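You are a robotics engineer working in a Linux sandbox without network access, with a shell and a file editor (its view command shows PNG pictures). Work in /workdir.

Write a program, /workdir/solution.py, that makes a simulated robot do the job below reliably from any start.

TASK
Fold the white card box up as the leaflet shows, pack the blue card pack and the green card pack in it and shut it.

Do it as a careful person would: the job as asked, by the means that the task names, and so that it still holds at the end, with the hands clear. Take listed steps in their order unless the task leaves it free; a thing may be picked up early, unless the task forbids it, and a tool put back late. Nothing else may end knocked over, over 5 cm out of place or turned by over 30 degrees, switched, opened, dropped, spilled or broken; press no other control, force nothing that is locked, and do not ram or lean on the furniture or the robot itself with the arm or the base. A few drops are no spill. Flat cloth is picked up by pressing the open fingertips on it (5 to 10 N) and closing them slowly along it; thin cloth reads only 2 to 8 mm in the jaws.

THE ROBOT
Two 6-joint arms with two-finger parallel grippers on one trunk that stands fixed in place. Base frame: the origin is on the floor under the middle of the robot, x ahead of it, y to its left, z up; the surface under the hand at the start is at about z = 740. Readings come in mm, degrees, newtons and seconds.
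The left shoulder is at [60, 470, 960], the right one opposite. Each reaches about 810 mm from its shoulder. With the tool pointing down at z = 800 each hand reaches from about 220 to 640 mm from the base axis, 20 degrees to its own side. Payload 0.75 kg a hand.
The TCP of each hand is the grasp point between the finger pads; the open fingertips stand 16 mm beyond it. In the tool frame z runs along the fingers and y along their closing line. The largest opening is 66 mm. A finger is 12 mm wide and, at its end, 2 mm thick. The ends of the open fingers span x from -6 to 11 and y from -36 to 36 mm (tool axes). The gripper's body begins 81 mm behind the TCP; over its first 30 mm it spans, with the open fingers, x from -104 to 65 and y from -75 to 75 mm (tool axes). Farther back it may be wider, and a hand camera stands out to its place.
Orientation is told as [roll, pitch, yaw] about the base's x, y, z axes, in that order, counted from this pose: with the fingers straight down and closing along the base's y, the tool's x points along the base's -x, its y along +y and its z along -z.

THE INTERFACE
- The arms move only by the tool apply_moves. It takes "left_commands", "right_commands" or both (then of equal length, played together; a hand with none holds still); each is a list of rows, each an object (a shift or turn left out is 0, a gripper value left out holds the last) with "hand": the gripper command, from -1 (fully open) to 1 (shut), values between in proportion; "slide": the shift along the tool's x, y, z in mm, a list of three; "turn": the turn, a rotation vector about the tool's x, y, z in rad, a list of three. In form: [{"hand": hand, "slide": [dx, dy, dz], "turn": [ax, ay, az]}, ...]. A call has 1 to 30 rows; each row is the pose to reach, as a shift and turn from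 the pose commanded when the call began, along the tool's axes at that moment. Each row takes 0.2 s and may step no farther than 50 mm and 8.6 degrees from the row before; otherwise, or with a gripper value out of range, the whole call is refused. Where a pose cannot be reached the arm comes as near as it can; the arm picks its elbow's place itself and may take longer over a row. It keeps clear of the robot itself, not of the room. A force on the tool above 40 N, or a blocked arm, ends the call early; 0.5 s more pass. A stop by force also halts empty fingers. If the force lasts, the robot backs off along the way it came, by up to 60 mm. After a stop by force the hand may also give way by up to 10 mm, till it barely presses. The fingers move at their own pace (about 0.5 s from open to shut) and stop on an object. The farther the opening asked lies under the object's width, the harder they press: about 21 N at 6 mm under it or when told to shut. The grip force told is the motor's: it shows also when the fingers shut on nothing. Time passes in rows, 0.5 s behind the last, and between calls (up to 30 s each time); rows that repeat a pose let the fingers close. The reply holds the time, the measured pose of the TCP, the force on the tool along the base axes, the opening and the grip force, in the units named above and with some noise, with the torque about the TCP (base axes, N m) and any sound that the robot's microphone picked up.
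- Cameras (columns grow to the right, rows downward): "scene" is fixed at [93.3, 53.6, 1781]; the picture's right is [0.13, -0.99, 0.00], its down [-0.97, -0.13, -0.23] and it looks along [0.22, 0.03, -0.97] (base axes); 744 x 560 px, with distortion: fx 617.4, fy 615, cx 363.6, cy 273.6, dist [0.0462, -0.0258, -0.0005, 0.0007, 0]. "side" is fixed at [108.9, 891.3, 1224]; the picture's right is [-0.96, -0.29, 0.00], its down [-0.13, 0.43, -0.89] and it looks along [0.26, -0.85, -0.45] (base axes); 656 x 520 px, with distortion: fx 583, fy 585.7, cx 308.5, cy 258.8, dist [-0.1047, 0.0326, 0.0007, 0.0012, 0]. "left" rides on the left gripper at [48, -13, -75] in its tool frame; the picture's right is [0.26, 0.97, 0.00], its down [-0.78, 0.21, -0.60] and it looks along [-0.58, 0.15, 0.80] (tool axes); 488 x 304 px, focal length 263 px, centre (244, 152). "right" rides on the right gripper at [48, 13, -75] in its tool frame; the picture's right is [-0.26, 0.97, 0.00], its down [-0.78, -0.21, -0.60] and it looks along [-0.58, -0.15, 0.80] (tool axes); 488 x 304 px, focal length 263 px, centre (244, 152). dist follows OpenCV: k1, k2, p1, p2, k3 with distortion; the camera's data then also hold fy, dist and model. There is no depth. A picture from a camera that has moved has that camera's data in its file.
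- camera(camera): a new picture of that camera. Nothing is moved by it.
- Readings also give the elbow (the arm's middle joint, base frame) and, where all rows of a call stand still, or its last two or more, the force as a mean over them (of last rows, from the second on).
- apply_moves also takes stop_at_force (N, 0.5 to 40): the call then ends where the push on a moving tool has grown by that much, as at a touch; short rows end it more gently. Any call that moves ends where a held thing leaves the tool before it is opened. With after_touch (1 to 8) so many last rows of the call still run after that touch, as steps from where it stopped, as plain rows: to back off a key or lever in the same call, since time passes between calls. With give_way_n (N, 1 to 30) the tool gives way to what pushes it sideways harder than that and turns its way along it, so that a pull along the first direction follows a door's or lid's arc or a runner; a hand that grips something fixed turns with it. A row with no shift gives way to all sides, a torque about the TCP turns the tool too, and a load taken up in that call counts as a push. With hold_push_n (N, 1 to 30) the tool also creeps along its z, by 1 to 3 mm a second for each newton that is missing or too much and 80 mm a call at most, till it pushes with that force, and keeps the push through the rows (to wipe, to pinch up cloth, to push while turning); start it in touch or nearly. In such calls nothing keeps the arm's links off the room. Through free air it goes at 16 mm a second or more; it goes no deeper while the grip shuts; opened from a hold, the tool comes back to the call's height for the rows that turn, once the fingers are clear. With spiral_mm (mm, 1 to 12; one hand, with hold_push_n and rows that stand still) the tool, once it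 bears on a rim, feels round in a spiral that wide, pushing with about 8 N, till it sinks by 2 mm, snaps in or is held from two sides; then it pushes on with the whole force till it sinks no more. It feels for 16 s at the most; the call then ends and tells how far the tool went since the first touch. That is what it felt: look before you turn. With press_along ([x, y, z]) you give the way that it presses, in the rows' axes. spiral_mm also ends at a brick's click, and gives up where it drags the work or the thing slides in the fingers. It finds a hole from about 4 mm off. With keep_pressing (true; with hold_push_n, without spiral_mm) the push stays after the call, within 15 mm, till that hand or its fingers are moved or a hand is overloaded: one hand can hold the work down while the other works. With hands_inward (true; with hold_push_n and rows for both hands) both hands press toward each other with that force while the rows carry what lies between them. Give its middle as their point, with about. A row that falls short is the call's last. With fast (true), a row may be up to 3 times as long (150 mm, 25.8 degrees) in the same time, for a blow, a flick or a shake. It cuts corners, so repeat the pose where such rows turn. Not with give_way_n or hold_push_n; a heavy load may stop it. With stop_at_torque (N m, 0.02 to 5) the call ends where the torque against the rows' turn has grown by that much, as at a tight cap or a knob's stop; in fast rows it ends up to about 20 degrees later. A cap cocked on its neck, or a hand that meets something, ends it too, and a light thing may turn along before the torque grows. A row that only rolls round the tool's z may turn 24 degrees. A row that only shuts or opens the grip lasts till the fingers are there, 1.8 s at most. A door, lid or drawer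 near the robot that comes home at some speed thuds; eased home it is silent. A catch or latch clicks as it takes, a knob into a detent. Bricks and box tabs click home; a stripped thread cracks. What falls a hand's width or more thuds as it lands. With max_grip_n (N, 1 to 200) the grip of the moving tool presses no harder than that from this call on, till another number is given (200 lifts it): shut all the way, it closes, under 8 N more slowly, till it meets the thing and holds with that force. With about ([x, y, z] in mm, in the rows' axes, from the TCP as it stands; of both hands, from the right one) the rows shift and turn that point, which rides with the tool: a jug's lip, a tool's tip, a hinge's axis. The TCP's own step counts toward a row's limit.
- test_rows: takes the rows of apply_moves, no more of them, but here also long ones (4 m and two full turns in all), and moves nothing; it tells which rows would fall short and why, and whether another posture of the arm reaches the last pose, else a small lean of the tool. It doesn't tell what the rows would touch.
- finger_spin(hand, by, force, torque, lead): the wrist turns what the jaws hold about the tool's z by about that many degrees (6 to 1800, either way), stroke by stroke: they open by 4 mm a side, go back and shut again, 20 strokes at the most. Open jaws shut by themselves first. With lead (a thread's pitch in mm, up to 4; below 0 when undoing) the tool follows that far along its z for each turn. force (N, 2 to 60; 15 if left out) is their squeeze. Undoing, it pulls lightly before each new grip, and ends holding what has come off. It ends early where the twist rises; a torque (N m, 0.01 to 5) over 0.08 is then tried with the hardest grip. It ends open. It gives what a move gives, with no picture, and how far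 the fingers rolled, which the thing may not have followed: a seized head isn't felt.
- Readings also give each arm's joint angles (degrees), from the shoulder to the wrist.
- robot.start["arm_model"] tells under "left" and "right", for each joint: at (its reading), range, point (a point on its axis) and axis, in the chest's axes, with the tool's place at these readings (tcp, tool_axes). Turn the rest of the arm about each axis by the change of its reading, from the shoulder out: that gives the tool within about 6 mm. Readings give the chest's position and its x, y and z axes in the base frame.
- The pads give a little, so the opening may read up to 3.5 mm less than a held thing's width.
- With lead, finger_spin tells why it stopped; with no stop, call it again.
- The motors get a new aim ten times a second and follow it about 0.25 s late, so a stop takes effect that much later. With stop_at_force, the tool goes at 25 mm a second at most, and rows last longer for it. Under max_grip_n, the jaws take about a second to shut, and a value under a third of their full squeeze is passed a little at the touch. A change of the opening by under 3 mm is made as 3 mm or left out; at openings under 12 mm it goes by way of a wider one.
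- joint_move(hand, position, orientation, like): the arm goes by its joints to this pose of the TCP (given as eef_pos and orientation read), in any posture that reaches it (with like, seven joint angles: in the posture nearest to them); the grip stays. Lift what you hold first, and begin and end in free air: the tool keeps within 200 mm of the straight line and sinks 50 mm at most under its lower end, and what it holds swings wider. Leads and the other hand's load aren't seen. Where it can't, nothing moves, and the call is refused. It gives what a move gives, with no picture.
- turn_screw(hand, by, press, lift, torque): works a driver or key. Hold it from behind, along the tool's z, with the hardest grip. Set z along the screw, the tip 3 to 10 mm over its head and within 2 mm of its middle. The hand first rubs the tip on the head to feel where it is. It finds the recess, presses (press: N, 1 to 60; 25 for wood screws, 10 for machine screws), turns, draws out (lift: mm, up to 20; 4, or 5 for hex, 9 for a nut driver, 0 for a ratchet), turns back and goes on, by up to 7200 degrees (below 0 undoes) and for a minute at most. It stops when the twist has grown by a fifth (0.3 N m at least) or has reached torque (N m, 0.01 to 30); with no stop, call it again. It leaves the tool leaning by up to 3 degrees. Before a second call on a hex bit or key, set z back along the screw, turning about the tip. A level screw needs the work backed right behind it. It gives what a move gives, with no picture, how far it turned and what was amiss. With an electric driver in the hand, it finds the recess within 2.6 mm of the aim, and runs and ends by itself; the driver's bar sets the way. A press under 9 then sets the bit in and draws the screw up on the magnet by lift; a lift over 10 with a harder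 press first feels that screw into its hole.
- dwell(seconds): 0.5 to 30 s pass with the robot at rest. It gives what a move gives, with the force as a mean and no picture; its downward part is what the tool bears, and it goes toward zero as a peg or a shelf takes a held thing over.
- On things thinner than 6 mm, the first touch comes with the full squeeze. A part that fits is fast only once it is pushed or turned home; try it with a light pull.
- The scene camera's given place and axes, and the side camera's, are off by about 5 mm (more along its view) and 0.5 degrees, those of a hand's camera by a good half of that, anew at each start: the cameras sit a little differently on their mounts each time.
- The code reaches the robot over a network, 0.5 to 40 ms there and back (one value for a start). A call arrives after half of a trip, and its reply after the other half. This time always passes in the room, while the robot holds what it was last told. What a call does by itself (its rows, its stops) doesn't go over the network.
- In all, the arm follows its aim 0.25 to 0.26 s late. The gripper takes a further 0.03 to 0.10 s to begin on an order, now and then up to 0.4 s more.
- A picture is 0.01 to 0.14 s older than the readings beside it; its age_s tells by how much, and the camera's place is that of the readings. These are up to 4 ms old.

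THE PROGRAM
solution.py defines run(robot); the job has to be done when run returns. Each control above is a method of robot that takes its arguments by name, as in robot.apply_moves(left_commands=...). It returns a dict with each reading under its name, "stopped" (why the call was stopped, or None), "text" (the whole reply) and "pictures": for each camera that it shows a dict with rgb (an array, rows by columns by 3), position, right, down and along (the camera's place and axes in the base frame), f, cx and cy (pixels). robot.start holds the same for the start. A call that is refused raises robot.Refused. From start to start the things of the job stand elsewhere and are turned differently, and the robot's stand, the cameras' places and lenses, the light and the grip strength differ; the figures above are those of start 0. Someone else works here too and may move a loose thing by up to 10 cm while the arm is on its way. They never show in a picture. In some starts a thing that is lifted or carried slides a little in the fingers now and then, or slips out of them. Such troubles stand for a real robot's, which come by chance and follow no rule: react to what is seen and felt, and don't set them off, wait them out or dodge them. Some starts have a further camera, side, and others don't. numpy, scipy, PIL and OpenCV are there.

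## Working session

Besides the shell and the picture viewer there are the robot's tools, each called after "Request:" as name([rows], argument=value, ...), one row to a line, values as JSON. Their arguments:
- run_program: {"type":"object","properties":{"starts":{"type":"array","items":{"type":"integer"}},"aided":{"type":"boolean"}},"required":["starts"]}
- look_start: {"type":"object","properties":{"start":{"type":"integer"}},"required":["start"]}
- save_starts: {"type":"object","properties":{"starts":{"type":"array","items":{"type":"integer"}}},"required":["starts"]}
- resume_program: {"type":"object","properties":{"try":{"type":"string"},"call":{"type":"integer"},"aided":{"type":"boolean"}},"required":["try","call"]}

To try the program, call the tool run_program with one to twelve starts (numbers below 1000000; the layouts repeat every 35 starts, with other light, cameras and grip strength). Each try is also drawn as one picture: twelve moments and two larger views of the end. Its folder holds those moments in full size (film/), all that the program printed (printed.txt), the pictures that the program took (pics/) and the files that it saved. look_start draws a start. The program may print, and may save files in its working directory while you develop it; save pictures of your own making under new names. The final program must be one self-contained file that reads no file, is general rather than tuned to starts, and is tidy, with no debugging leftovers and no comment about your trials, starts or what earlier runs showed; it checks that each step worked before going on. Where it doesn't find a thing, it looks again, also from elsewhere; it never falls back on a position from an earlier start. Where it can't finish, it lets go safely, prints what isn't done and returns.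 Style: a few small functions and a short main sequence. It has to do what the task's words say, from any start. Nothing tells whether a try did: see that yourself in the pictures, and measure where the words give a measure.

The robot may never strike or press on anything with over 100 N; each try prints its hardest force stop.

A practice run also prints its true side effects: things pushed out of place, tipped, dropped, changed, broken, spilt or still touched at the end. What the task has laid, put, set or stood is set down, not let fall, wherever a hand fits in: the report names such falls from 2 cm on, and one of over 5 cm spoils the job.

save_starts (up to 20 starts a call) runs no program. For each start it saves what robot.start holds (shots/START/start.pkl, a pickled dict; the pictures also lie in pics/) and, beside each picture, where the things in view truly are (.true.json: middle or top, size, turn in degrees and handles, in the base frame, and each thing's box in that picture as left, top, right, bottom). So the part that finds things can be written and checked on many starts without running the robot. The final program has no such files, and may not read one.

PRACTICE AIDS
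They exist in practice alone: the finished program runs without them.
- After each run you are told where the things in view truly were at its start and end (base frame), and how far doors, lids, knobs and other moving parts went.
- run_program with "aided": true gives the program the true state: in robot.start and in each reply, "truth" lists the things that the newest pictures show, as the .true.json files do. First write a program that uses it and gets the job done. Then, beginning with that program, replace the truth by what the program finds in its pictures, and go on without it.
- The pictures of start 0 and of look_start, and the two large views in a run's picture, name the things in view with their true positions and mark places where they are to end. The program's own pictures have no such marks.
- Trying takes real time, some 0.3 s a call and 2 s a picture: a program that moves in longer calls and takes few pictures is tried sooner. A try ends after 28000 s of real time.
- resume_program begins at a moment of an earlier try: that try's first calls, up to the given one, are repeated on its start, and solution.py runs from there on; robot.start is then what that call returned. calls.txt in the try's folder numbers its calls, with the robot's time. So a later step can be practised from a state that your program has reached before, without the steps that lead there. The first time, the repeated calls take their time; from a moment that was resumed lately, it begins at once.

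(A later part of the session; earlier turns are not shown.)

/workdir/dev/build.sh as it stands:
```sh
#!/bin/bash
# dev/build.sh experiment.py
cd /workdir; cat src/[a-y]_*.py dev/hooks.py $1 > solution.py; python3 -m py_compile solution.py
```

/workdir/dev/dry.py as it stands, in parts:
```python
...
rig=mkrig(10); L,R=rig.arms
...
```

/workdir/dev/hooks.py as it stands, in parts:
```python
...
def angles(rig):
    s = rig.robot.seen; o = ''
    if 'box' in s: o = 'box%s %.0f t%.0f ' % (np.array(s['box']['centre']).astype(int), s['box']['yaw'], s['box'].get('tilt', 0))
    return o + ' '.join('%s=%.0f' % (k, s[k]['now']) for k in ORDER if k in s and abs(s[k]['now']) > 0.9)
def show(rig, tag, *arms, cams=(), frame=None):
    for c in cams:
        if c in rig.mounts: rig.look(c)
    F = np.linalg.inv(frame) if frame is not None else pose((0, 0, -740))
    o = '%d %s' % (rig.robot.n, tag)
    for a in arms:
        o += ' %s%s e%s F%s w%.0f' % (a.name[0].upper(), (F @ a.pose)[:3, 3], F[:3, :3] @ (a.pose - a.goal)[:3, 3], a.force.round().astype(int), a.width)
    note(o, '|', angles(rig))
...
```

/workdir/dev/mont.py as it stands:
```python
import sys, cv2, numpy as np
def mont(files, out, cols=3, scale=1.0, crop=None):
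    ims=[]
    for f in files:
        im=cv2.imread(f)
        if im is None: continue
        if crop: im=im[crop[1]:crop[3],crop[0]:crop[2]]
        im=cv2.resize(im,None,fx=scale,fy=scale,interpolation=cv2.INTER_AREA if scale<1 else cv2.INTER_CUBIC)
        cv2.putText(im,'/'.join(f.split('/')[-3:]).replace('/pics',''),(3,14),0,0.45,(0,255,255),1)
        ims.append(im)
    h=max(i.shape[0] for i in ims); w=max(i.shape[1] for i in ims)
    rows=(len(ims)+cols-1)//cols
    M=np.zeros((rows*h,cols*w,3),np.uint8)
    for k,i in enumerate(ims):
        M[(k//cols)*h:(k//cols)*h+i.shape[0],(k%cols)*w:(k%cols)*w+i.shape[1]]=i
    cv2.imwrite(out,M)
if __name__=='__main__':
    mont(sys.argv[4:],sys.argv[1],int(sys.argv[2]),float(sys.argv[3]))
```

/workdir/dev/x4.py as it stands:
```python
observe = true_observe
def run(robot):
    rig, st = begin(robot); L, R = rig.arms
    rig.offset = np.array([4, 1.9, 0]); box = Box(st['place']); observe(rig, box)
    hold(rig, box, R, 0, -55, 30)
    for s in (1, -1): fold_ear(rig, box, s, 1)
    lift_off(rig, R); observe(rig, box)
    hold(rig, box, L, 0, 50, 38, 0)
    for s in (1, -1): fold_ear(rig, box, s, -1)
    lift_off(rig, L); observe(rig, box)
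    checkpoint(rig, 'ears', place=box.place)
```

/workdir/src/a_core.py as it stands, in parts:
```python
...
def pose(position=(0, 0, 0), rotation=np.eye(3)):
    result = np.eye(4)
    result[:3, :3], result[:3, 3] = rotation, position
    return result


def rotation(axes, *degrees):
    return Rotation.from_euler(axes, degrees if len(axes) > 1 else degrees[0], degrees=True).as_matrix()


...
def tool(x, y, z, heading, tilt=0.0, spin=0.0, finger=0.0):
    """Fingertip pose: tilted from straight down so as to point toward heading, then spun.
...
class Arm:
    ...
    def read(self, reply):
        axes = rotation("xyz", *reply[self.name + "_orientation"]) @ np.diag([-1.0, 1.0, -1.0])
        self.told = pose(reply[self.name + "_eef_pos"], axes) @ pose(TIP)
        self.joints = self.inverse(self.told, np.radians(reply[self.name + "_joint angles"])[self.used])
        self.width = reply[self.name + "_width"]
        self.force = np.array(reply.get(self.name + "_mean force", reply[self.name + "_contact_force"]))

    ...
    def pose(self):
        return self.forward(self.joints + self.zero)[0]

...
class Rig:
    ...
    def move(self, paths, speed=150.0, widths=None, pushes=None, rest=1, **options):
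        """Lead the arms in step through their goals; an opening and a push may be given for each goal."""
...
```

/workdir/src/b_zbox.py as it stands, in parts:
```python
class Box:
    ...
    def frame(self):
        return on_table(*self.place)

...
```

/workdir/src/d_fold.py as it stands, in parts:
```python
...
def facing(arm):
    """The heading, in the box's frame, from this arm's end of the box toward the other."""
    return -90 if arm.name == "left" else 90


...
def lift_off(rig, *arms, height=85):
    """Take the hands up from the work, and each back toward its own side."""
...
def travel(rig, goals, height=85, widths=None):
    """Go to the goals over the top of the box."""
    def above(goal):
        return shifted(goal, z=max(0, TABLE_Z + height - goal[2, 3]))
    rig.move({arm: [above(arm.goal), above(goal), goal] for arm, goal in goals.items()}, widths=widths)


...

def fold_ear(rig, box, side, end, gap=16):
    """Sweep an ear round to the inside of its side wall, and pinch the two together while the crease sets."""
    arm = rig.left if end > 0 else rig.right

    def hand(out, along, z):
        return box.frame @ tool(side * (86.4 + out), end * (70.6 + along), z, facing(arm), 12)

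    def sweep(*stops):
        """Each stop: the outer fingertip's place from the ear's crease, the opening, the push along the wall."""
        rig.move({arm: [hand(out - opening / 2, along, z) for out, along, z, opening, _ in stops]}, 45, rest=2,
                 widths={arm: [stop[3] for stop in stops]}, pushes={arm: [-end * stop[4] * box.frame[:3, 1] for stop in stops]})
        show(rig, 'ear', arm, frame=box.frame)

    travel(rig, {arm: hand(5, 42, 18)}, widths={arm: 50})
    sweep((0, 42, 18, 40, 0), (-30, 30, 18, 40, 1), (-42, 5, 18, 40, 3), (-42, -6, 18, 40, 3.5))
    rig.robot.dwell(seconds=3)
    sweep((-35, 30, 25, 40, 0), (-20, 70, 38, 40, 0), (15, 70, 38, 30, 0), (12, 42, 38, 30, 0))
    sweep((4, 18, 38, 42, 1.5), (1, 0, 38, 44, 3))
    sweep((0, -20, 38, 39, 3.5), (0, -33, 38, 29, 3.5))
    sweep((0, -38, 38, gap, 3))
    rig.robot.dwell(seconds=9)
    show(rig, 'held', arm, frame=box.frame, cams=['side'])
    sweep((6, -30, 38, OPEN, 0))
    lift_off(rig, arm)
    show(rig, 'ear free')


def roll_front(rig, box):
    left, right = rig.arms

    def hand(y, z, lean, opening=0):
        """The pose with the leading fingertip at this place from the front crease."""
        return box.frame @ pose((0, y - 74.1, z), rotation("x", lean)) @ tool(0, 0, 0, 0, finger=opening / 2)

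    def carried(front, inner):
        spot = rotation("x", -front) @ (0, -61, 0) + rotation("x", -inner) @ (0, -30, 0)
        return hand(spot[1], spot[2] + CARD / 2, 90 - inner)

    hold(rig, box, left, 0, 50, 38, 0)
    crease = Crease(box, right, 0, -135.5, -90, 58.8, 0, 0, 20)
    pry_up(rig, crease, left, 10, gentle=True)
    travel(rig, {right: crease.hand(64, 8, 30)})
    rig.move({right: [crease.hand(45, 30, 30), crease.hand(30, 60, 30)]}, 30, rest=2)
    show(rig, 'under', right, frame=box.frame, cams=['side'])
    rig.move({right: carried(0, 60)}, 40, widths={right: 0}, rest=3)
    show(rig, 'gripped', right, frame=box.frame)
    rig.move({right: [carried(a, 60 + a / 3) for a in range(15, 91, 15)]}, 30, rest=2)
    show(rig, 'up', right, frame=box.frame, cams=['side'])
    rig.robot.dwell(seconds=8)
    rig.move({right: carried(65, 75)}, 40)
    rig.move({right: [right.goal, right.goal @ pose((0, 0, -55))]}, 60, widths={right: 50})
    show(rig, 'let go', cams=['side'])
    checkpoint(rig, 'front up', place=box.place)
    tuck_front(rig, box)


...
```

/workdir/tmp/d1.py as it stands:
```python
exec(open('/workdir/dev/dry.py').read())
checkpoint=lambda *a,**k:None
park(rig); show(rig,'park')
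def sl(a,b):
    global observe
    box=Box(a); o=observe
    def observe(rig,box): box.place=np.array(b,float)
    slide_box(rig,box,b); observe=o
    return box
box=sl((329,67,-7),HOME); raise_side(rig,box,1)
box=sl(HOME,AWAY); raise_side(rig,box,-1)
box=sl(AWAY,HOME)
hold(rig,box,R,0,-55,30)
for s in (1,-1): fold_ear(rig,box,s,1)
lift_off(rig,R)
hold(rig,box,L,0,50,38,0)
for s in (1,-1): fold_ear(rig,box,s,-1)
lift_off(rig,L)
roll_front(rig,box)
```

```bash
cd /workdir; cat $(ls -d runs/* | tail -1)/log.txt; python3 dev/mont.py tmp/m.png 3 0.8 $(ls $(ls -d runs/* | tail -1)/pics/*side.png | tail -6)
```

```text
resumed /workdir/runs/014_start10/cp_256.3_356.7_331.3.pkl 0.19999999999998863
116 observe | box[359   7 742] 2 t0 SF=78 SN=84 eFF=-7 eNF=-16 eFB=-7 eNB=-16
   near 120 {'hands': 3}
120 ear L[28.5 65.6 20.3] e[4.1 1.  2.3] F[-4 10  3] w40 | box[360   9 741] 2 t0 SF=90 SN=84 eFF=-7 eNF=-16 eFB=129 eNB=-16
122 ear L[ 85.3 114.3  38.9] e[1.9 1.7 0.9] F[-3  2  0] w30 | box[360   9 741] 2 t0 SF=83 SN=84 eFF=-7 eNF=-16 eFB=73 eNB=-16
123 ear L[73.5 79.6 38.2] e[8.1 9.  0.2] F[-5 11  3] w45 | box[361   9 741] 2 t0 SF=76 SN=84 eFF=-7 eNF=-16 eFB=93 eNB=-16
124 ear L[99.4 61.3 38.4] e[27.5 23.7  0.4] F[-2 13  4] w30 | box[370   4 741] -5 t0 SF=73 SN=84 eFF=-7 eNF=-16 eFB=112 eNB=-16
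125 ear L[105.3  56.9  39. ] e[26.9 24.3  1. ] F[-2 13  4] w16 | box[372   3 741] -7 t0 SF=76 SN=84 eFF=-7 eNF=-16 eFB=119 eNB=-16
127 held L[105.3  56.9  39. ] e[26.9 24.3  1. ] F[-2 13  4] w16 | box[373   3 741] -7 t0 SF=77 SN=84 eFF=-7 eNF=-16 eFB=119 eNB=-16
128 ear L[60.5 43.8 34.4] e[ 1.1  3.2 -3.6] F[ 4 -4 -1] w66 | box[373   2 741] -7 t0 SF=62 SN=84 eFF=-6 eNF=-16 eFB=122 eNB=-16
129 ear free | box[373   2 741] -7 t0 SF=68 SN=84 eFF=-6 eNF=-16 eFB=74 eNB=-16
131 ear L[-27.6  76.7  14.9] e[-3.2 12.1 -3.1] F[-12  23  14] w42 | box[379  -2 742] -8 t1 SF=68 SN=111 eFF=-6 eNF=-16 eFB=74 eNB=10 B=-3 lid=2
133 ear L[-80.8 114.8  38.3] e[2.6 2.2 0.3] F[-2  3  1] w30 | box[380  -3 741] -8 t0 SF=68 SN=88 eFF=-6 eNF=-16 eFB=74 eNB=2
134 ear L[-67.2  67.6  39.5] e[-1.8 -3.   1.5] F[-2  5  1] w45 | box[380  -3 741] -8 t0 SF=68 SN=109 eFF=-6 eNF=-16 eFB=74 eNB=2
135 ear L[-72.2  35.9  40.7] e[-0.3 -1.7  2.7] F[-2  4  1] w29 | box[380  -3 741] -8 t0 SF=68 SN=102 eFF=-6 eNF=-16 eFB=74 eNB=2
136 ear L[-78.2  30.6  39.5] e[ 0.2 -2.   1.5] F[-2  4  1] w16 | box[380  -3 741] -8 t0 SF=68 SN=91 eFF=-6 eNF=-16 eFB=74 eNB=2
138 held L[-78.2  30.6  39.5] e[ 0.2 -2.   1.5] F[-2  4  1] w16 | box[380  -2 741] -8 t0 SF=68 SN=91 eFF=-6 eNF=-16 eFB=74 eNB=2
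139 ear L[-67.5  37.1  38.8] e[-8.1 -3.5  0.8] F[-5  2  2] w65 | box[380  -2 741] -8 t0 SF=68 SN=126 eFF=-6 eNF=-16 eFB=74
140 ear free | box[380  -2 741] -8 t0 SF=68 SN=88 eFF=-6 eNF=-16 eFB=74
143 observe | box[379  -1 742] -8 t0 SF=68 SN=88 eFF=-6 eNF=-16 eFB=74
147 ear R[ 22.1 -56.7  22.6] e[-2.3  7.9  4.6] F[-3 -4  1] w40 | box[380  -2 741] -8 t0 SF=92 SN=88 eFF=131 eNF=-16 eFB=74
149 ear R[  85.1 -109.2   39. ] e[1.7 3.4 1. ] F[-3 -3  0] w30 | box[380  -2 741] -8 t0 SF=80 SN=88 eFF=74 eFB=74
150 ear R[ 77.  -76.   38.8] e[11.6 -5.4  0.8] F[ -4 -11   2] w45 | box[382  -2 741] -7 t0 SF=73 SN=88 eFF=100 eNF=-16 eFB=74
151 ear R[ 99.8 -56.3  39.7] e[ 27.9 -18.7   1.7] F[ -3 -16   2] w29 | box[395   3 741] 0 t0 SF=77 SN=88 eFF=125 eNF=-16 eFB=74
152 ear R[107.4 -51.7  40.3] e[ 29.  -19.1   2.3] F[ -3 -16   4] w17 | box[398   4 741] 2 t0 SF=80 SN=88 eFF=126 eNF=-16 eFB=74
154 held R[107.4 -51.7  40.3] e[ 29.  -19.1   2.3] F[ -3 -16   4] w17 | box[399   4 741] 3 t0 SF=82 SN=88 eFF=126 eNF=-16 eFB=74
   near 155 {'hands': 5}
155 ear R[ 58.9 -38.7  36.3] e[-0.5  1.9 -1.7] F[ 4  4 -2] w66 | box[399   5 741] 3 t0 SF=65 SN=88 eFF=117 eNF=-16 eFB=74
156 ear free | box[399   4 741] 3 t0 SF=69 SN=88 eFF=75 eNF=-16 eFB=74
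158 ear R[-39.5 -54.   23.6] e[-15.1  10.6   5.6] F[-10  -9   8] w39 | box[406   7 741] 6 t0 SF=69 SN=143 eFF=74 eNF=-19 eFB=74 eNB=-18 rim=1
160 ear R[ -81.6 -108.2   40.5] e[1.8 4.4 2.5] F[-2 -3  1] w30 | box[407   7 741] 6 t0 SF=69 SN=88 eFF=74 eNF=-4 eFB=74 eNB=-3 rim=1
161 ear R[-68.9 -62.9  43.5] e[-3.5  7.7  5.5] F[-2 -5  1] w45 | box[407   7 741] 6 t0 SF=69 SN=98 eFF=74 eNF=-4 eFB=74 eNB=-3
162 ear R[-74.3 -28.5  43.5] e[-2.4  9.1  5.5] F[-2 -4  1] w29 | box[407   7 741] 6 t0 SF=69 SN=93 eFF=74 eNF=-4 eFB=74 eNB=-3
163 ear R[-80.  -24.7  42.1] e[-1.6  7.9  4.1] F[-2 -3  1] w16 | box[407   7 741] 6 t0 SF=69 SN=88 eFF=74 eNF=-4 eFB=74 eNB=-3
165 held R[-80.  -24.7  42.1] e[-1.6  7.9  4.1] F[-2 -3  1] w16 | box[406   6 741] 6 t0 SF=69 SN=88 eFF=74 eNF=-4 eFB=74 eNB=-3
166 ear R[-61.4 -33.8  42. ] e[-2.   6.8  4. ] F[-2 -1  1] w66 | box[406   6 741] 6 t0 SF=69 SN=123 eFF=74 eNF=-4 eFB=74 eNB=-3
167 ear free | box[406   6 741] 6 t0 SF=69 SN=88 eFF=74 eNF=-4 eFB=74 eNB=-3
170 observe | box[406   5 742] 6 t0 SF=69 SN=88 eNF=-4 eFB=74 eNB=-3
CHECKPOINT ears call 171 t 407.2
```

```bash
cd /workdir && python3 - <<'EOF'
s=open('src/d_fold.py').read()
a=s.index('def fold_ear('); b=s.index('def roll_front(')
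s=s[:a]+'''def fold_ear(rig, box, side, end, top=155):
    """Sweep an ear round with a fingertip low down, where it does not bend the side wall."""
    arm = rig.left if end > 0 else rig.right
    flip = np.array([side, end, 1])

    def hand(angle, opening):
        spot = flip * ((86.4, 70.6, 13) + rotation("z", angle) @ (2 + 4 * np.sin(np.radians(angle)), 46, 0))
        lean = rotation("y", -side * np.interp(angle, (85, 145), (0, 24)))
        return box.frame @ pose(spot, lean) @ tool(0, 0, 0, facing(arm), 26, finger=side * end * opening / 2)

    def sweep(*angles, effort=1 / 28):
        openings = np.interp(angles, (0, 30, 85, 110), (50, 30, 30, 0))
        pushes = [box.frame[:3, :3] @ (flip * (rotation("z", angle) @ (-effort * angle, 0, 0))) for angle in angles]
        rig.move({arm: list(map(hand, angles, openings))}, 45, widths={arm: openings}, pushes={arm: pushes})
        show(rig, 'ear %d' % angles[-1], arm, frame=box.frame)

    travel(rig, {arm: hand(-35, 50)}, widths={arm: 50})
    sweep(0, 30, 60, 85)
    sweep(110, 135, top)
    sweep(130, 110, effort=1 / 70)
    rig.robot.dwell(seconds=7)
    show(rig, 'held', arm, frame=box.frame)
    rig.move({arm: hand(70, 0)}, pushes={arm: (0, 0, 0)})
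    lift_off(rig, arm)
    show(rig, 'ear free')


'''+s[b:]
open('src/d_fold.py','w').write(s)
EOF
sed -i 's/hold(rig, box, R, 0, -55, 30)/hold(rig, box, R, 0, -55, 38)/' dev/x4.py; dev/build.sh dev/x4.py; sed -i 's/hold(rig,box,R,0,-55,30)/hold(rig,box,R,0,-55,38)/; s/-7),HOME/-7),CLOSE/; s/sl(HOME,AWAY/sl(CLOSE,AWAY/' tmp/d1.py;  python3 tmp/d1.py | grep -nv '{}'
```

```text
3:beside 12s {'hands': 11}
20:fold 75 13s {'Lwrist': 10}
21:fold 115 2s {'Lwrist': 10}
22:fold 141 2s {'Lwrist': 10}
24:folded 5s {'Lwrist': 10}
25:observe 3s {'Lwrist': 10}
28:ear 155 2s {'Lwrist': 10}
29:ear 110 2s {'Lwrist': 11}
38:ear 155 2s {'Rwrist': 7, 'hands': 11}
39:ear 110 2s {'Rwrist': 9}
43:ear 155 2s {'hands': 11}
```

Request:
resume_program(try="014_start10", call=114, aided=true)

```text
start 10: the program ran to its end; ended at 355 s after 41 calls; force stops 0; side effects: none; picture: runs/018_start10/film.png
truly, at the start (base frame, mm): white card box middle [325.0, 65.0, 741.0], turned -7.0 degrees; blue card pack middle [506.0, -212.0, 748.0], turned 19.0 degrees; white card box inside top [325.0, 67.0, 743.0], turned -7.0 degrees; green card pack middle [441.0, 472.0, 748.0], turned 21.0 degrees; white card box right lid wing middle [454.0, 256.0, 741.0], turned to 0.0 degrees (shut 90.0, open 0.0); white card box lid flap middle [362.0, 358.0, 741.0], turned to 0.0 degrees (shut 90.0, open 0.0); white card box lid middle [350.0, 265.0, 741.0], turned to -0.0 degrees (shut 90.0, open 0.0); white card box right back ear middle [452.0, 151.0, 741.0], turned to 0.0 degrees (shut 90.0, open 0.0); white card box front wall middle [312.0, -37.0, 741.0], turned to -0.0 degrees (shut 90.0, open 0.0); white card box wall top middle [308.0, -69.0, 741.0], turned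 to -0.0 degrees (shut 90.0, open 0.0); white card box inner wall middle [305.0, -101.0, 741.0], turned to -0.0 degrees (shut 90.0, open 0.0); white card box left front ear middle [198.0, -20.0, 741.0], turned to -0.0 degrees (shut 90.0, open 0.0); white card box back wall middle [338.0, 168.0, 741.0], turned to -0.0 degrees (shut 90.0, open 0.0); white card box left lid wing middle [248.0, 281.0, 741.0], turned to 0.0 degrees (shut 90.0, open 0.0); white card box left side middle [211.0, 80.0, 741.0], turned to -0.0 degrees (shut 90.0, open 0.0); white card box right front ear middle [427.0, -48.0, 741.0], turned to -0.0 degrees (shut 90.0, open 0.0)
truly, at the end (base frame, mm): white card box middle [361.0, 7.0, 742.0], turned 2.0 degrees; blue card pack middle [506.0, -212.0, 748.0], turned 19.0 degrees; white card box inside top [361.0, 8.0, 743.0], turned 2.0 degrees; green card pack middle [441.0, 472.0, 748.0], turned 21.0 degrees; white card box right back ear middle [424.0, 84.0, 777.0], turned to 82.6 degrees (shut 90.0, open 0.0); white card box back wall middle [357.0, 110.0, 742.0], turned to 0.0 degrees (shut 90.0, open 0.0); white card box left back ear middle [296.0, 75.0, 775.0], turned to 89.1 degrees (shut 90.0, open 0.0); white card box inner wall middle [368.0, -161.0, 742.0], turned to 0.1 degrees (shut 90.0, open 0.0); white card box wall top middle [367.0, -129.0, 742.0], turned to -0.1 degrees (shut 90.0, open 0.0); white card box left front ear middle [302.0, -67.0, 775.0], turned to 89.3 degrees (shut 90.0, open 0.0); white card box lid middle [353.0, 208.0, 742.0], turned to -0.0 degrees (shut 90.0, open 0.0); white card box front wall middle [365.0, -96.0, 742.0], turned to 0.0 degrees (shut 90.0, open 0.0); white card box right front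 ear middle [429.0, -66.0, 777.0], turned to 81.7 degrees (shut 90.0, open 0.0); white card box right lid wing middle [457.0, 215.0, 742.0], turned to 0.1 degrees (shut 90.0, open 0.0); white card box right side middle [455.0, 10.0, 770.0], turned to 75.9 degrees (shut 90.0, open 0.0); white card box left side middle [270.0, 3.0, 770.0], turned to 80.3 degrees (shut 90.0, open 0.0)
truly, parts that move: white card box right lid wing turns from 90 (shut) to 0 (open) degrees: 0 at the start, 0 to 0.1 on the way, 0.1 at the end; white card box lid flap turns from 90 (shut) to 0 (open) degrees: 0 at the start, 0 to 0 on the way, 0 at the end; white card box lid turns from 90 (shut) to 0 (open) degrees: -0 at the start, -0 to -0 on the way, -0 at the end; white card box right back ear turns from 90 (shut) to 0 (open) degrees: 0 at the start, -6.6 to 161.6 on the way, 82.6 at the end; white card box front wall turns from 90 (shut) to 0 (open) degrees: -0 at the start, -0 to -0 on the way, 0 at the end; white card box wall top turns from 90 (shut) to 0 (open) degrees: -0 at the start, -0.1 to -0 on the way, -0.1 at the end; white card box inner wall turns from 90 (shut) to 0 (open) degrees: -0 at the start, -0 to 0.1 on the way, 0.1 at the end; white card box left front ear turns from 90 (shut) to 0 (open) degrees: -0 at the start, -16.1 to 172 on the way, 89.3 at the end
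```

```bash
cd /workdir; cat $(ls -d runs/* | tail -1)/log.txt; python3 dev/mont.py tmp/m.png 3 0.8 $(ls $(ls -d runs/* | tail -1)/pics/*side.png | tail -6)
```

```text
resumed /workdir/runs/014_start10/cp_256.3_356.7_331.3.pkl 0.19999999999998863
116 observe | box[359   7 742] 2 t0 SF=78 SN=84 eFF=-7 eNF=-16 eFB=-7 eNB=-16
120 ear 85 L[24.2 77.6 14.9] e[-1.9 -3.   1.9] F[-3  3  2] w30 | box[360   8 741] 2 t0 SF=85 SN=84 eFF=-7 eNF=-16 eFB=91 eNB=-16
121 ear 155 L[76.3 34.6 18. ] e[12.7  4.1  5. ] F[-2  2  2] w0 | box[360   8 741] 2 t0 SF=76 SN=84 eFF=-7 eNF=-16 eFB=162 eNB=-16
122 ear 110 L[42.4 60.9 13.6] e[1.2 0.6 0.6] F[ 0  0 -3] w0 | box[360   8 741] 2 t0 SF=76 SN=84 eFF=-7 eNF=-16 eFB=111 eNB=-16
123 held L[42.4 60.9 13.6] e[1.2 0.6 0.6] F[ 0  0 -3] w0 | box[360   8 741] 2 t0 SF=76 SN=84 eFF=-7 eNF=-16 eFB=111 eNB=-16
125 ear free | box[360   8 741] 2 t0 SF=76 SN=84 eFF=-7 eNF=-16 eFB=83 eNB=-16
127 ear 85 L[-24.3  78.9  15.2] e[ 1.8 -1.6  2.2] F[-3  3  0] w30 | box[360   8 741] 2 t0 SF=76 SN=88 eFF=-7 eNF=-16 eFB=83 eNB=89
128 ear 155 L[-77.5  26.4  10.4] e[-13.9  -4.1  -2.6] F[-2  4  1] w0 | box[360   8 741] 2 t0 SF=76 SN=81 eFF=-7 eNF=-16 eFB=83 eNB=172
129 ear 110 L[-41.2  60.2  14.4] e[ 0.  -0.1  1.4] F[ 3 -2 -2] w0 | box[360   8 741] 2 t0 SF=76 SN=81 eFF=-7 eNF=-16 eFB=83 eNB=112
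130 held L[-41.2  60.2  14.4] e[ 0.  -0.1  1.4] F[ 3 -2 -2] w0 | box[360   8 741] 2 t0 SF=76 SN=81 eFF=-7 eNF=-16 eFB=83 eNB=112
132 ear free | box[360   8 741] 2 t0 SF=76 SN=81 eFF=-7 eNF=-16 eFB=83 eNB=89
135 observe | box[360   8 742] 2 t0 SF=76 SN=81 eFF=-7 eNF=-16 eFB=83 eNB=89
139 ear 85 R[ 24.5 -73.   15.9] e[-1.6  7.6  2.9] F[-3 -3  1] w30 | box[361   8 741] 2 t0 SF=85 SN=81 eFF=96 eNF=-16 eFB=83 eNB=89
140 ear 155 R[ 73.9 -30.   20.6] e[10.3  0.4  7.6] F[-2 -2  1] w0 | box[361   8 741] 2 t0 SF=76 SN=81 eFF=160 eNF=-16 eFB=83 eNB=89
141 ear 110 R[ 42.2 -56.3  15.9] e[1.  4.  2.9] F[ 0  0 -3] w0 | box[361   8 741] 2 t0 SF=76 SN=81 eFF=115 eNF=-16 eFB=83 eNB=89
142 held R[ 42.2 -56.3  15.9] e[1.  4.  2.9] F[ 0  0 -3] w0 | box[361   8 741] 2 t0 SF=76 SN=81 eFF=115 eNF=-16 eFB=83 eNB=89
144 ear free | box[361   7 741] 2 t0 SF=76 SN=81 eFF=82 eNF=-16 eFB=83 eNB=89
146 ear 85 R[-24.9 -74.3  17.5] e[1.2 6.2 4.5] F[-2 -3  1] w30 | box[361   7 741] 2 t0 SF=76 SN=88 eFF=82 eNF=94 eFB=83 eNB=89
   near 147 {'hands': 6}
147 ear 155 R[-77.6 -20.6  14. ] e[-13.9   9.8   1. ] F[-1 -3  1] w0 | box[361   7 741] 2 t0 SF=76 SN=81 eFF=82 eNF=172 eFB=83 eNB=89
148 ear 110 R[-41.8 -55.1  14.2] e[-0.6  5.1  1.2] F[ 3  3 -2] w0 | box[361   7 741] 2 t0 SF=76 SN=80 eFF=82 eNF=117 eFB=83 eNB=89
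149 held R[-41.8 -55.1  14.2] e[-0.6  5.1  1.2] F[ 3  3 -2] w0 | box[361   7 741] 2 t0 SF=76 SN=80 eFF=82 eNF=117 eFB=83 eNB=89
151 ear free | box[361   7 741] 2 t0 SF=76 SN=80 eFF=82 eNF=89 eFB=83 eNB=89
154 observe | box[361   7 742] 2 t0 SF=76 SN=80 eFF=82 eNF=89 eFB=83 eNB=89
CHECKPOINT ears call 155 t 355.0
```

```bash
cd /workdir && ls && cat src/a_core.py
```

```text
__pycache__
dev
pics
runs
shots
solution.py
src
start0
tmp
"""Fold up the mailer box, put both card packs in it and shut it."""
import cv2
import numpy as np
from scipy.ndimage import map_coordinates
from scipy.optimize import least_squares
from scipy.spatial.transform import Rotation

TABLE_Z = 740.0
TIP = np.array([3.0, 0.0, 16.0])  # middle of the fingertips, from the TCP in tool axes
WRIST = np.array([-3.0, 0.0, -216.0])  # from the fingertips
REACH = 575.0  # the farthest that the wrist is asked to be from its shoulder
OPEN = 66.0
JOINT_STIFFNESS = np.array([65, 280, 230, 80, 100, 20]) * 1e3  # N mm per radian
JOINT_SAG = np.radians([0, 0.45, 0.05, 0.3, 0, -0.2])
JOINT_DRAG = np.radians([0.08, 0.75, 0.42, 0, 0.15, 0])  # how far friction keeps a joint behind its aim


class Failed(Exception):
    """A step could not be done."""


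# ---------------------------------------------------------------- poses

def pose(position=(0, 0, 0), rotation=np.eye(3)):
    result = np.eye(4)
    result[:3, :3], result[:3, 3] = rotation, position
    return result


def rotation(axes, *degrees):
    return Rotation.from_euler(axes, degrees if len(axes) > 1 else degrees[0], degrees=True).as_matrix()


def turn_of(matrix):
    return cv2.Rodrigues(np.ascontiguousarray(matrix[:3, :3]))[0].ravel()


def turned(vector):
    return cv2.Rodrigues(np.array(vector, float))[0]


def apply(frame, points):
    return np.asarray(points, float) @ frame[:3, :3].T + frame[:3, 3]


def on_table(x, y, yaw):
    return pose((x, y, TABLE_Z), rotation("z", yaw))


def tool(x, y, z, heading, tilt=0.0, spin=0.0, finger=0.0):
    """Fingertip pose: tilted from straight down so as to point toward heading, then spun.

    At spin 0 the fingers close across the heading. finger is the working point's place on the closing line.
    """
    axes = rotation("ZYZ", heading, -tilt, spin) @ np.diag([-1.0, 1.0, -1.0])
    return pose((x, y, z), axes) @ pose((0, -finger, 0))


def between(a, b, share):
    turn = turn_of(a[:3, :3].T @ b[:3, :3])
    return pose(a[:3, 3] + share * (b[:3, 3] - a[:3, 3]), a[:3, :3] @ turned(share * turn))


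# ---------------------------------------------------------------- arms

class Arm:
    """One arm's kinematics. True joint angles are the read ones plus `zero`."""

    def __init__(self, name, start):
        model = start["arm_model"][name]
        self.name = name
        self.used = [i for i, axis in enumerate(model["axis"]) if any(axis)]
        self.at = np.radians(model["at"])[self.used]
        self.limits = np.radians(model["range"])[self.used].T
        self.points = np.add(model["point"], start["chest position"])[self.used]
        self.axes = np.array(model["axis"])[self.used]
        tool_axes = Rotation.from_matrix(np.transpose(model["tool_axes"])).as_matrix()
        self.home = pose(np.add(model["tcp"], start["chest position"]), tool_axes) @ pose(TIP)
        self.zero, self.opening = np.zeros(6), OPEN
        self.read(start)
        self.restart()

    def forward(self, joints):
        """The fingertip pose and its Jacobian."""
        frame, points, axes = np.eye(4), [], []
        for point, axis, angle in zip(self.points, self.axes, joints - self.at):
            points.append(apply(frame, point))
            axes.append(frame[:3, :3] @ axis)
            turn = turned(axis * angle)
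            frame = frame @ pose(point - turn @ point, turn)
        frame = frame @ self.home
        return frame, np.hstack([np.cross(axes, frame[:3, 3] - points), axes]).T

    def inverse(self, goal, joints):
        weight = np.array([1, 1, 1, 100, 100, 100])
        for _ in range(60):
            frame, jacobian = self.forward(joints)
            error = weight * np.r_[goal[:3, 3] - frame[:3, 3], turn_of(goal[:3, :3] @ frame[:3, :3].T)]
            if np.abs(error).max() < 0.02:
                break
            jacobian = jacobian * weight[:, None]
            step = np.linalg.solve(jacobian.T @ jacobian + (4 + error @ error) * np.eye(6), jacobian.T @ error)
            joints = np.clip(joints + step, *self.limits)
        return joints

    def read(self, reply):
        axes = rotation("xyz", *reply[self.name + "_orientation"]) @ np.diag([-1.0, 1.0, -1.0])
        self.told = pose(reply[self.name + "_eef_pos"], axes) @ pose(TIP)
        self.joints = self.inverse(self.told, np.radians(reply[self.name + "_joint angles"])[self.used])
        self.width = reply[self.name + "_width"]
        self.force = np.array(reply.get(self.name + "_mean force", reply[self.name + "_contact_force"]))

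    @property
    def pose(self):
        return self.forward(self.joints + self.zero)[0]

    def restart(self):
        """Take the place where the arm stands as its goal and as what it was last told."""
        self.goal, self.goal_joints = self.pose, self.joints + self.zero
        self.command = self.told
        self.drag, self.trim, self.push = np.zeros(6), np.zeros(6), np.zeros(3)

    def command_for(self, goal, push):
        """What to ask of the soft joints so that the fingertips come to goal and press with push."""
        joints = self.inverse(goal, self.goal_joints)
        self.drag = np.clip(self.drag + 3 * (joints - self.goal_joints), -JOINT_DRAG, JOINT_DRAG)
        self.goal, self.goal_joints, self.push = goal, joints, push
        load = self.forward(joints)[1][:3].T @ push / JOINT_STIFFNESS
        return self.forward(joints - self.zero - JOINT_SAG + self.drag + self.trim + load)[0]

    def row(self, command, opening):
        span = pose(TIP) @ np.linalg.inv(self.command) @ command @ pose(-TIP)
        return {"hand": float(1 - 2 * opening / OPEN), "slide": span[:3, 3].tolist(),
                "turn": Rotation.from_matrix(span[:3, :3]).as_rotvec().tolist()}


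def rows_needed(start, end, speed):
    """How many rows it takes from one (goal, push, opening) to the next."""
    span = np.linalg.inv(start[0]) @ end[0]
    way, turn, push = map(np.linalg.norm, (span[:3, 3], turn_of(span), end[1] - start[1]))
    return 1 + int(max(way / (0.2 * speed), max(way / 42, turn / 0.11) + push / 5))


class Rig:
    """Both arms and the cameras. Goals are true fingertip poses in the base frame."""

    def __init__(self, robot):
        self.robot = robot
        self.left, self.right = self.arms = Arm("left", robot.start), Arm("right", robot.start)
        self.mounts = {name: np.zeros(6) for name in robot.start["pictures"]}
        self.fixed_cameras = [name for name in ("scene", "side") if name in self.mounts]

    def look(self, name):
        picture = self.robot.camera(camera=name)["pictures"][name]
        return View(picture, name, getattr(self, name, None), self.mounts[name])

    def move(self, paths, speed=150.0, widths=None, pushes=None, rest=1, **options):
        """Lead the arms in step through their goals; an opening and a push may be given for each goal."""
        widths, pushes = widths or {}, pushes or {}
        legs = max([np.size(path) // 16 for path in paths.values()], default=1)
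        plans = {arm: [(arm.goal, arm.push, arm.opening),
                       *zip(np.broadcast_to(paths.get(arm, arm.goal), (legs, 4, 4)),
                            np.broadcast_to(pushes.get(arm, arm.push), (legs, 3)),
                            np.broadcast_to(widths.get(arm, arm.opening), legs))]
                 for arm in self.arms if arm in {*paths, *widths, *pushes}}
        steps = {arm: [] for arm in plans}
        for leg in range(legs):
            count = max(rows_needed(*plan[leg:leg + 2], speed) for plan in plans.values())
            for arm, plan in plans.items():
                goals, forces, openings = zip(*plan[leg:leg + 2])
                for share, push, opening in zip(*[np.linspace(*ends, count + 1)[1:] for ends in ((0, 1), forces, openings)]):
                    steps[arm].append((arm.command_for(between(*goals, share), push), opening))
        steps = {arm: rows + rows[-1:] * rest for arm, rows in steps.items()}
        for first in range(0, len(steps[arm]), 30):
            self.send({arm: rows[first:first + 30] for arm, rows in steps.items()}, options)

    def send(self, steps, options):
        reply = self.robot.apply_moves(
            **{arm.name + "_commands": [arm.row(*step) for step in rows] for arm, rows in steps.items()}, **options)
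        for arm in self.arms:
            arm.read(reply)
        for arm, rows in steps.items():
            arm.command, arm.opening = rows[-1]
        if reply["stopped"]:
            for arm in self.arms:
                arm.restart()
            raise Failed(reply["stopped"])

    def settle(self, *arms, within=1.0):
        """In free air, take out what is left between the fingertips and their goals."""
        for _ in range(4):
            astray = [arm for arm in arms if np.linalg.norm((arm.goal - arm.pose)[:3, 3]) > within]
            if not astray:
                return
            for arm in astray:
                arm.trim = np.clip(arm.trim + arm.goal_joints - arm.joints - arm.zero, -0.04, 0.04)
            self.move({arm: arm.goal for arm in astray})
```

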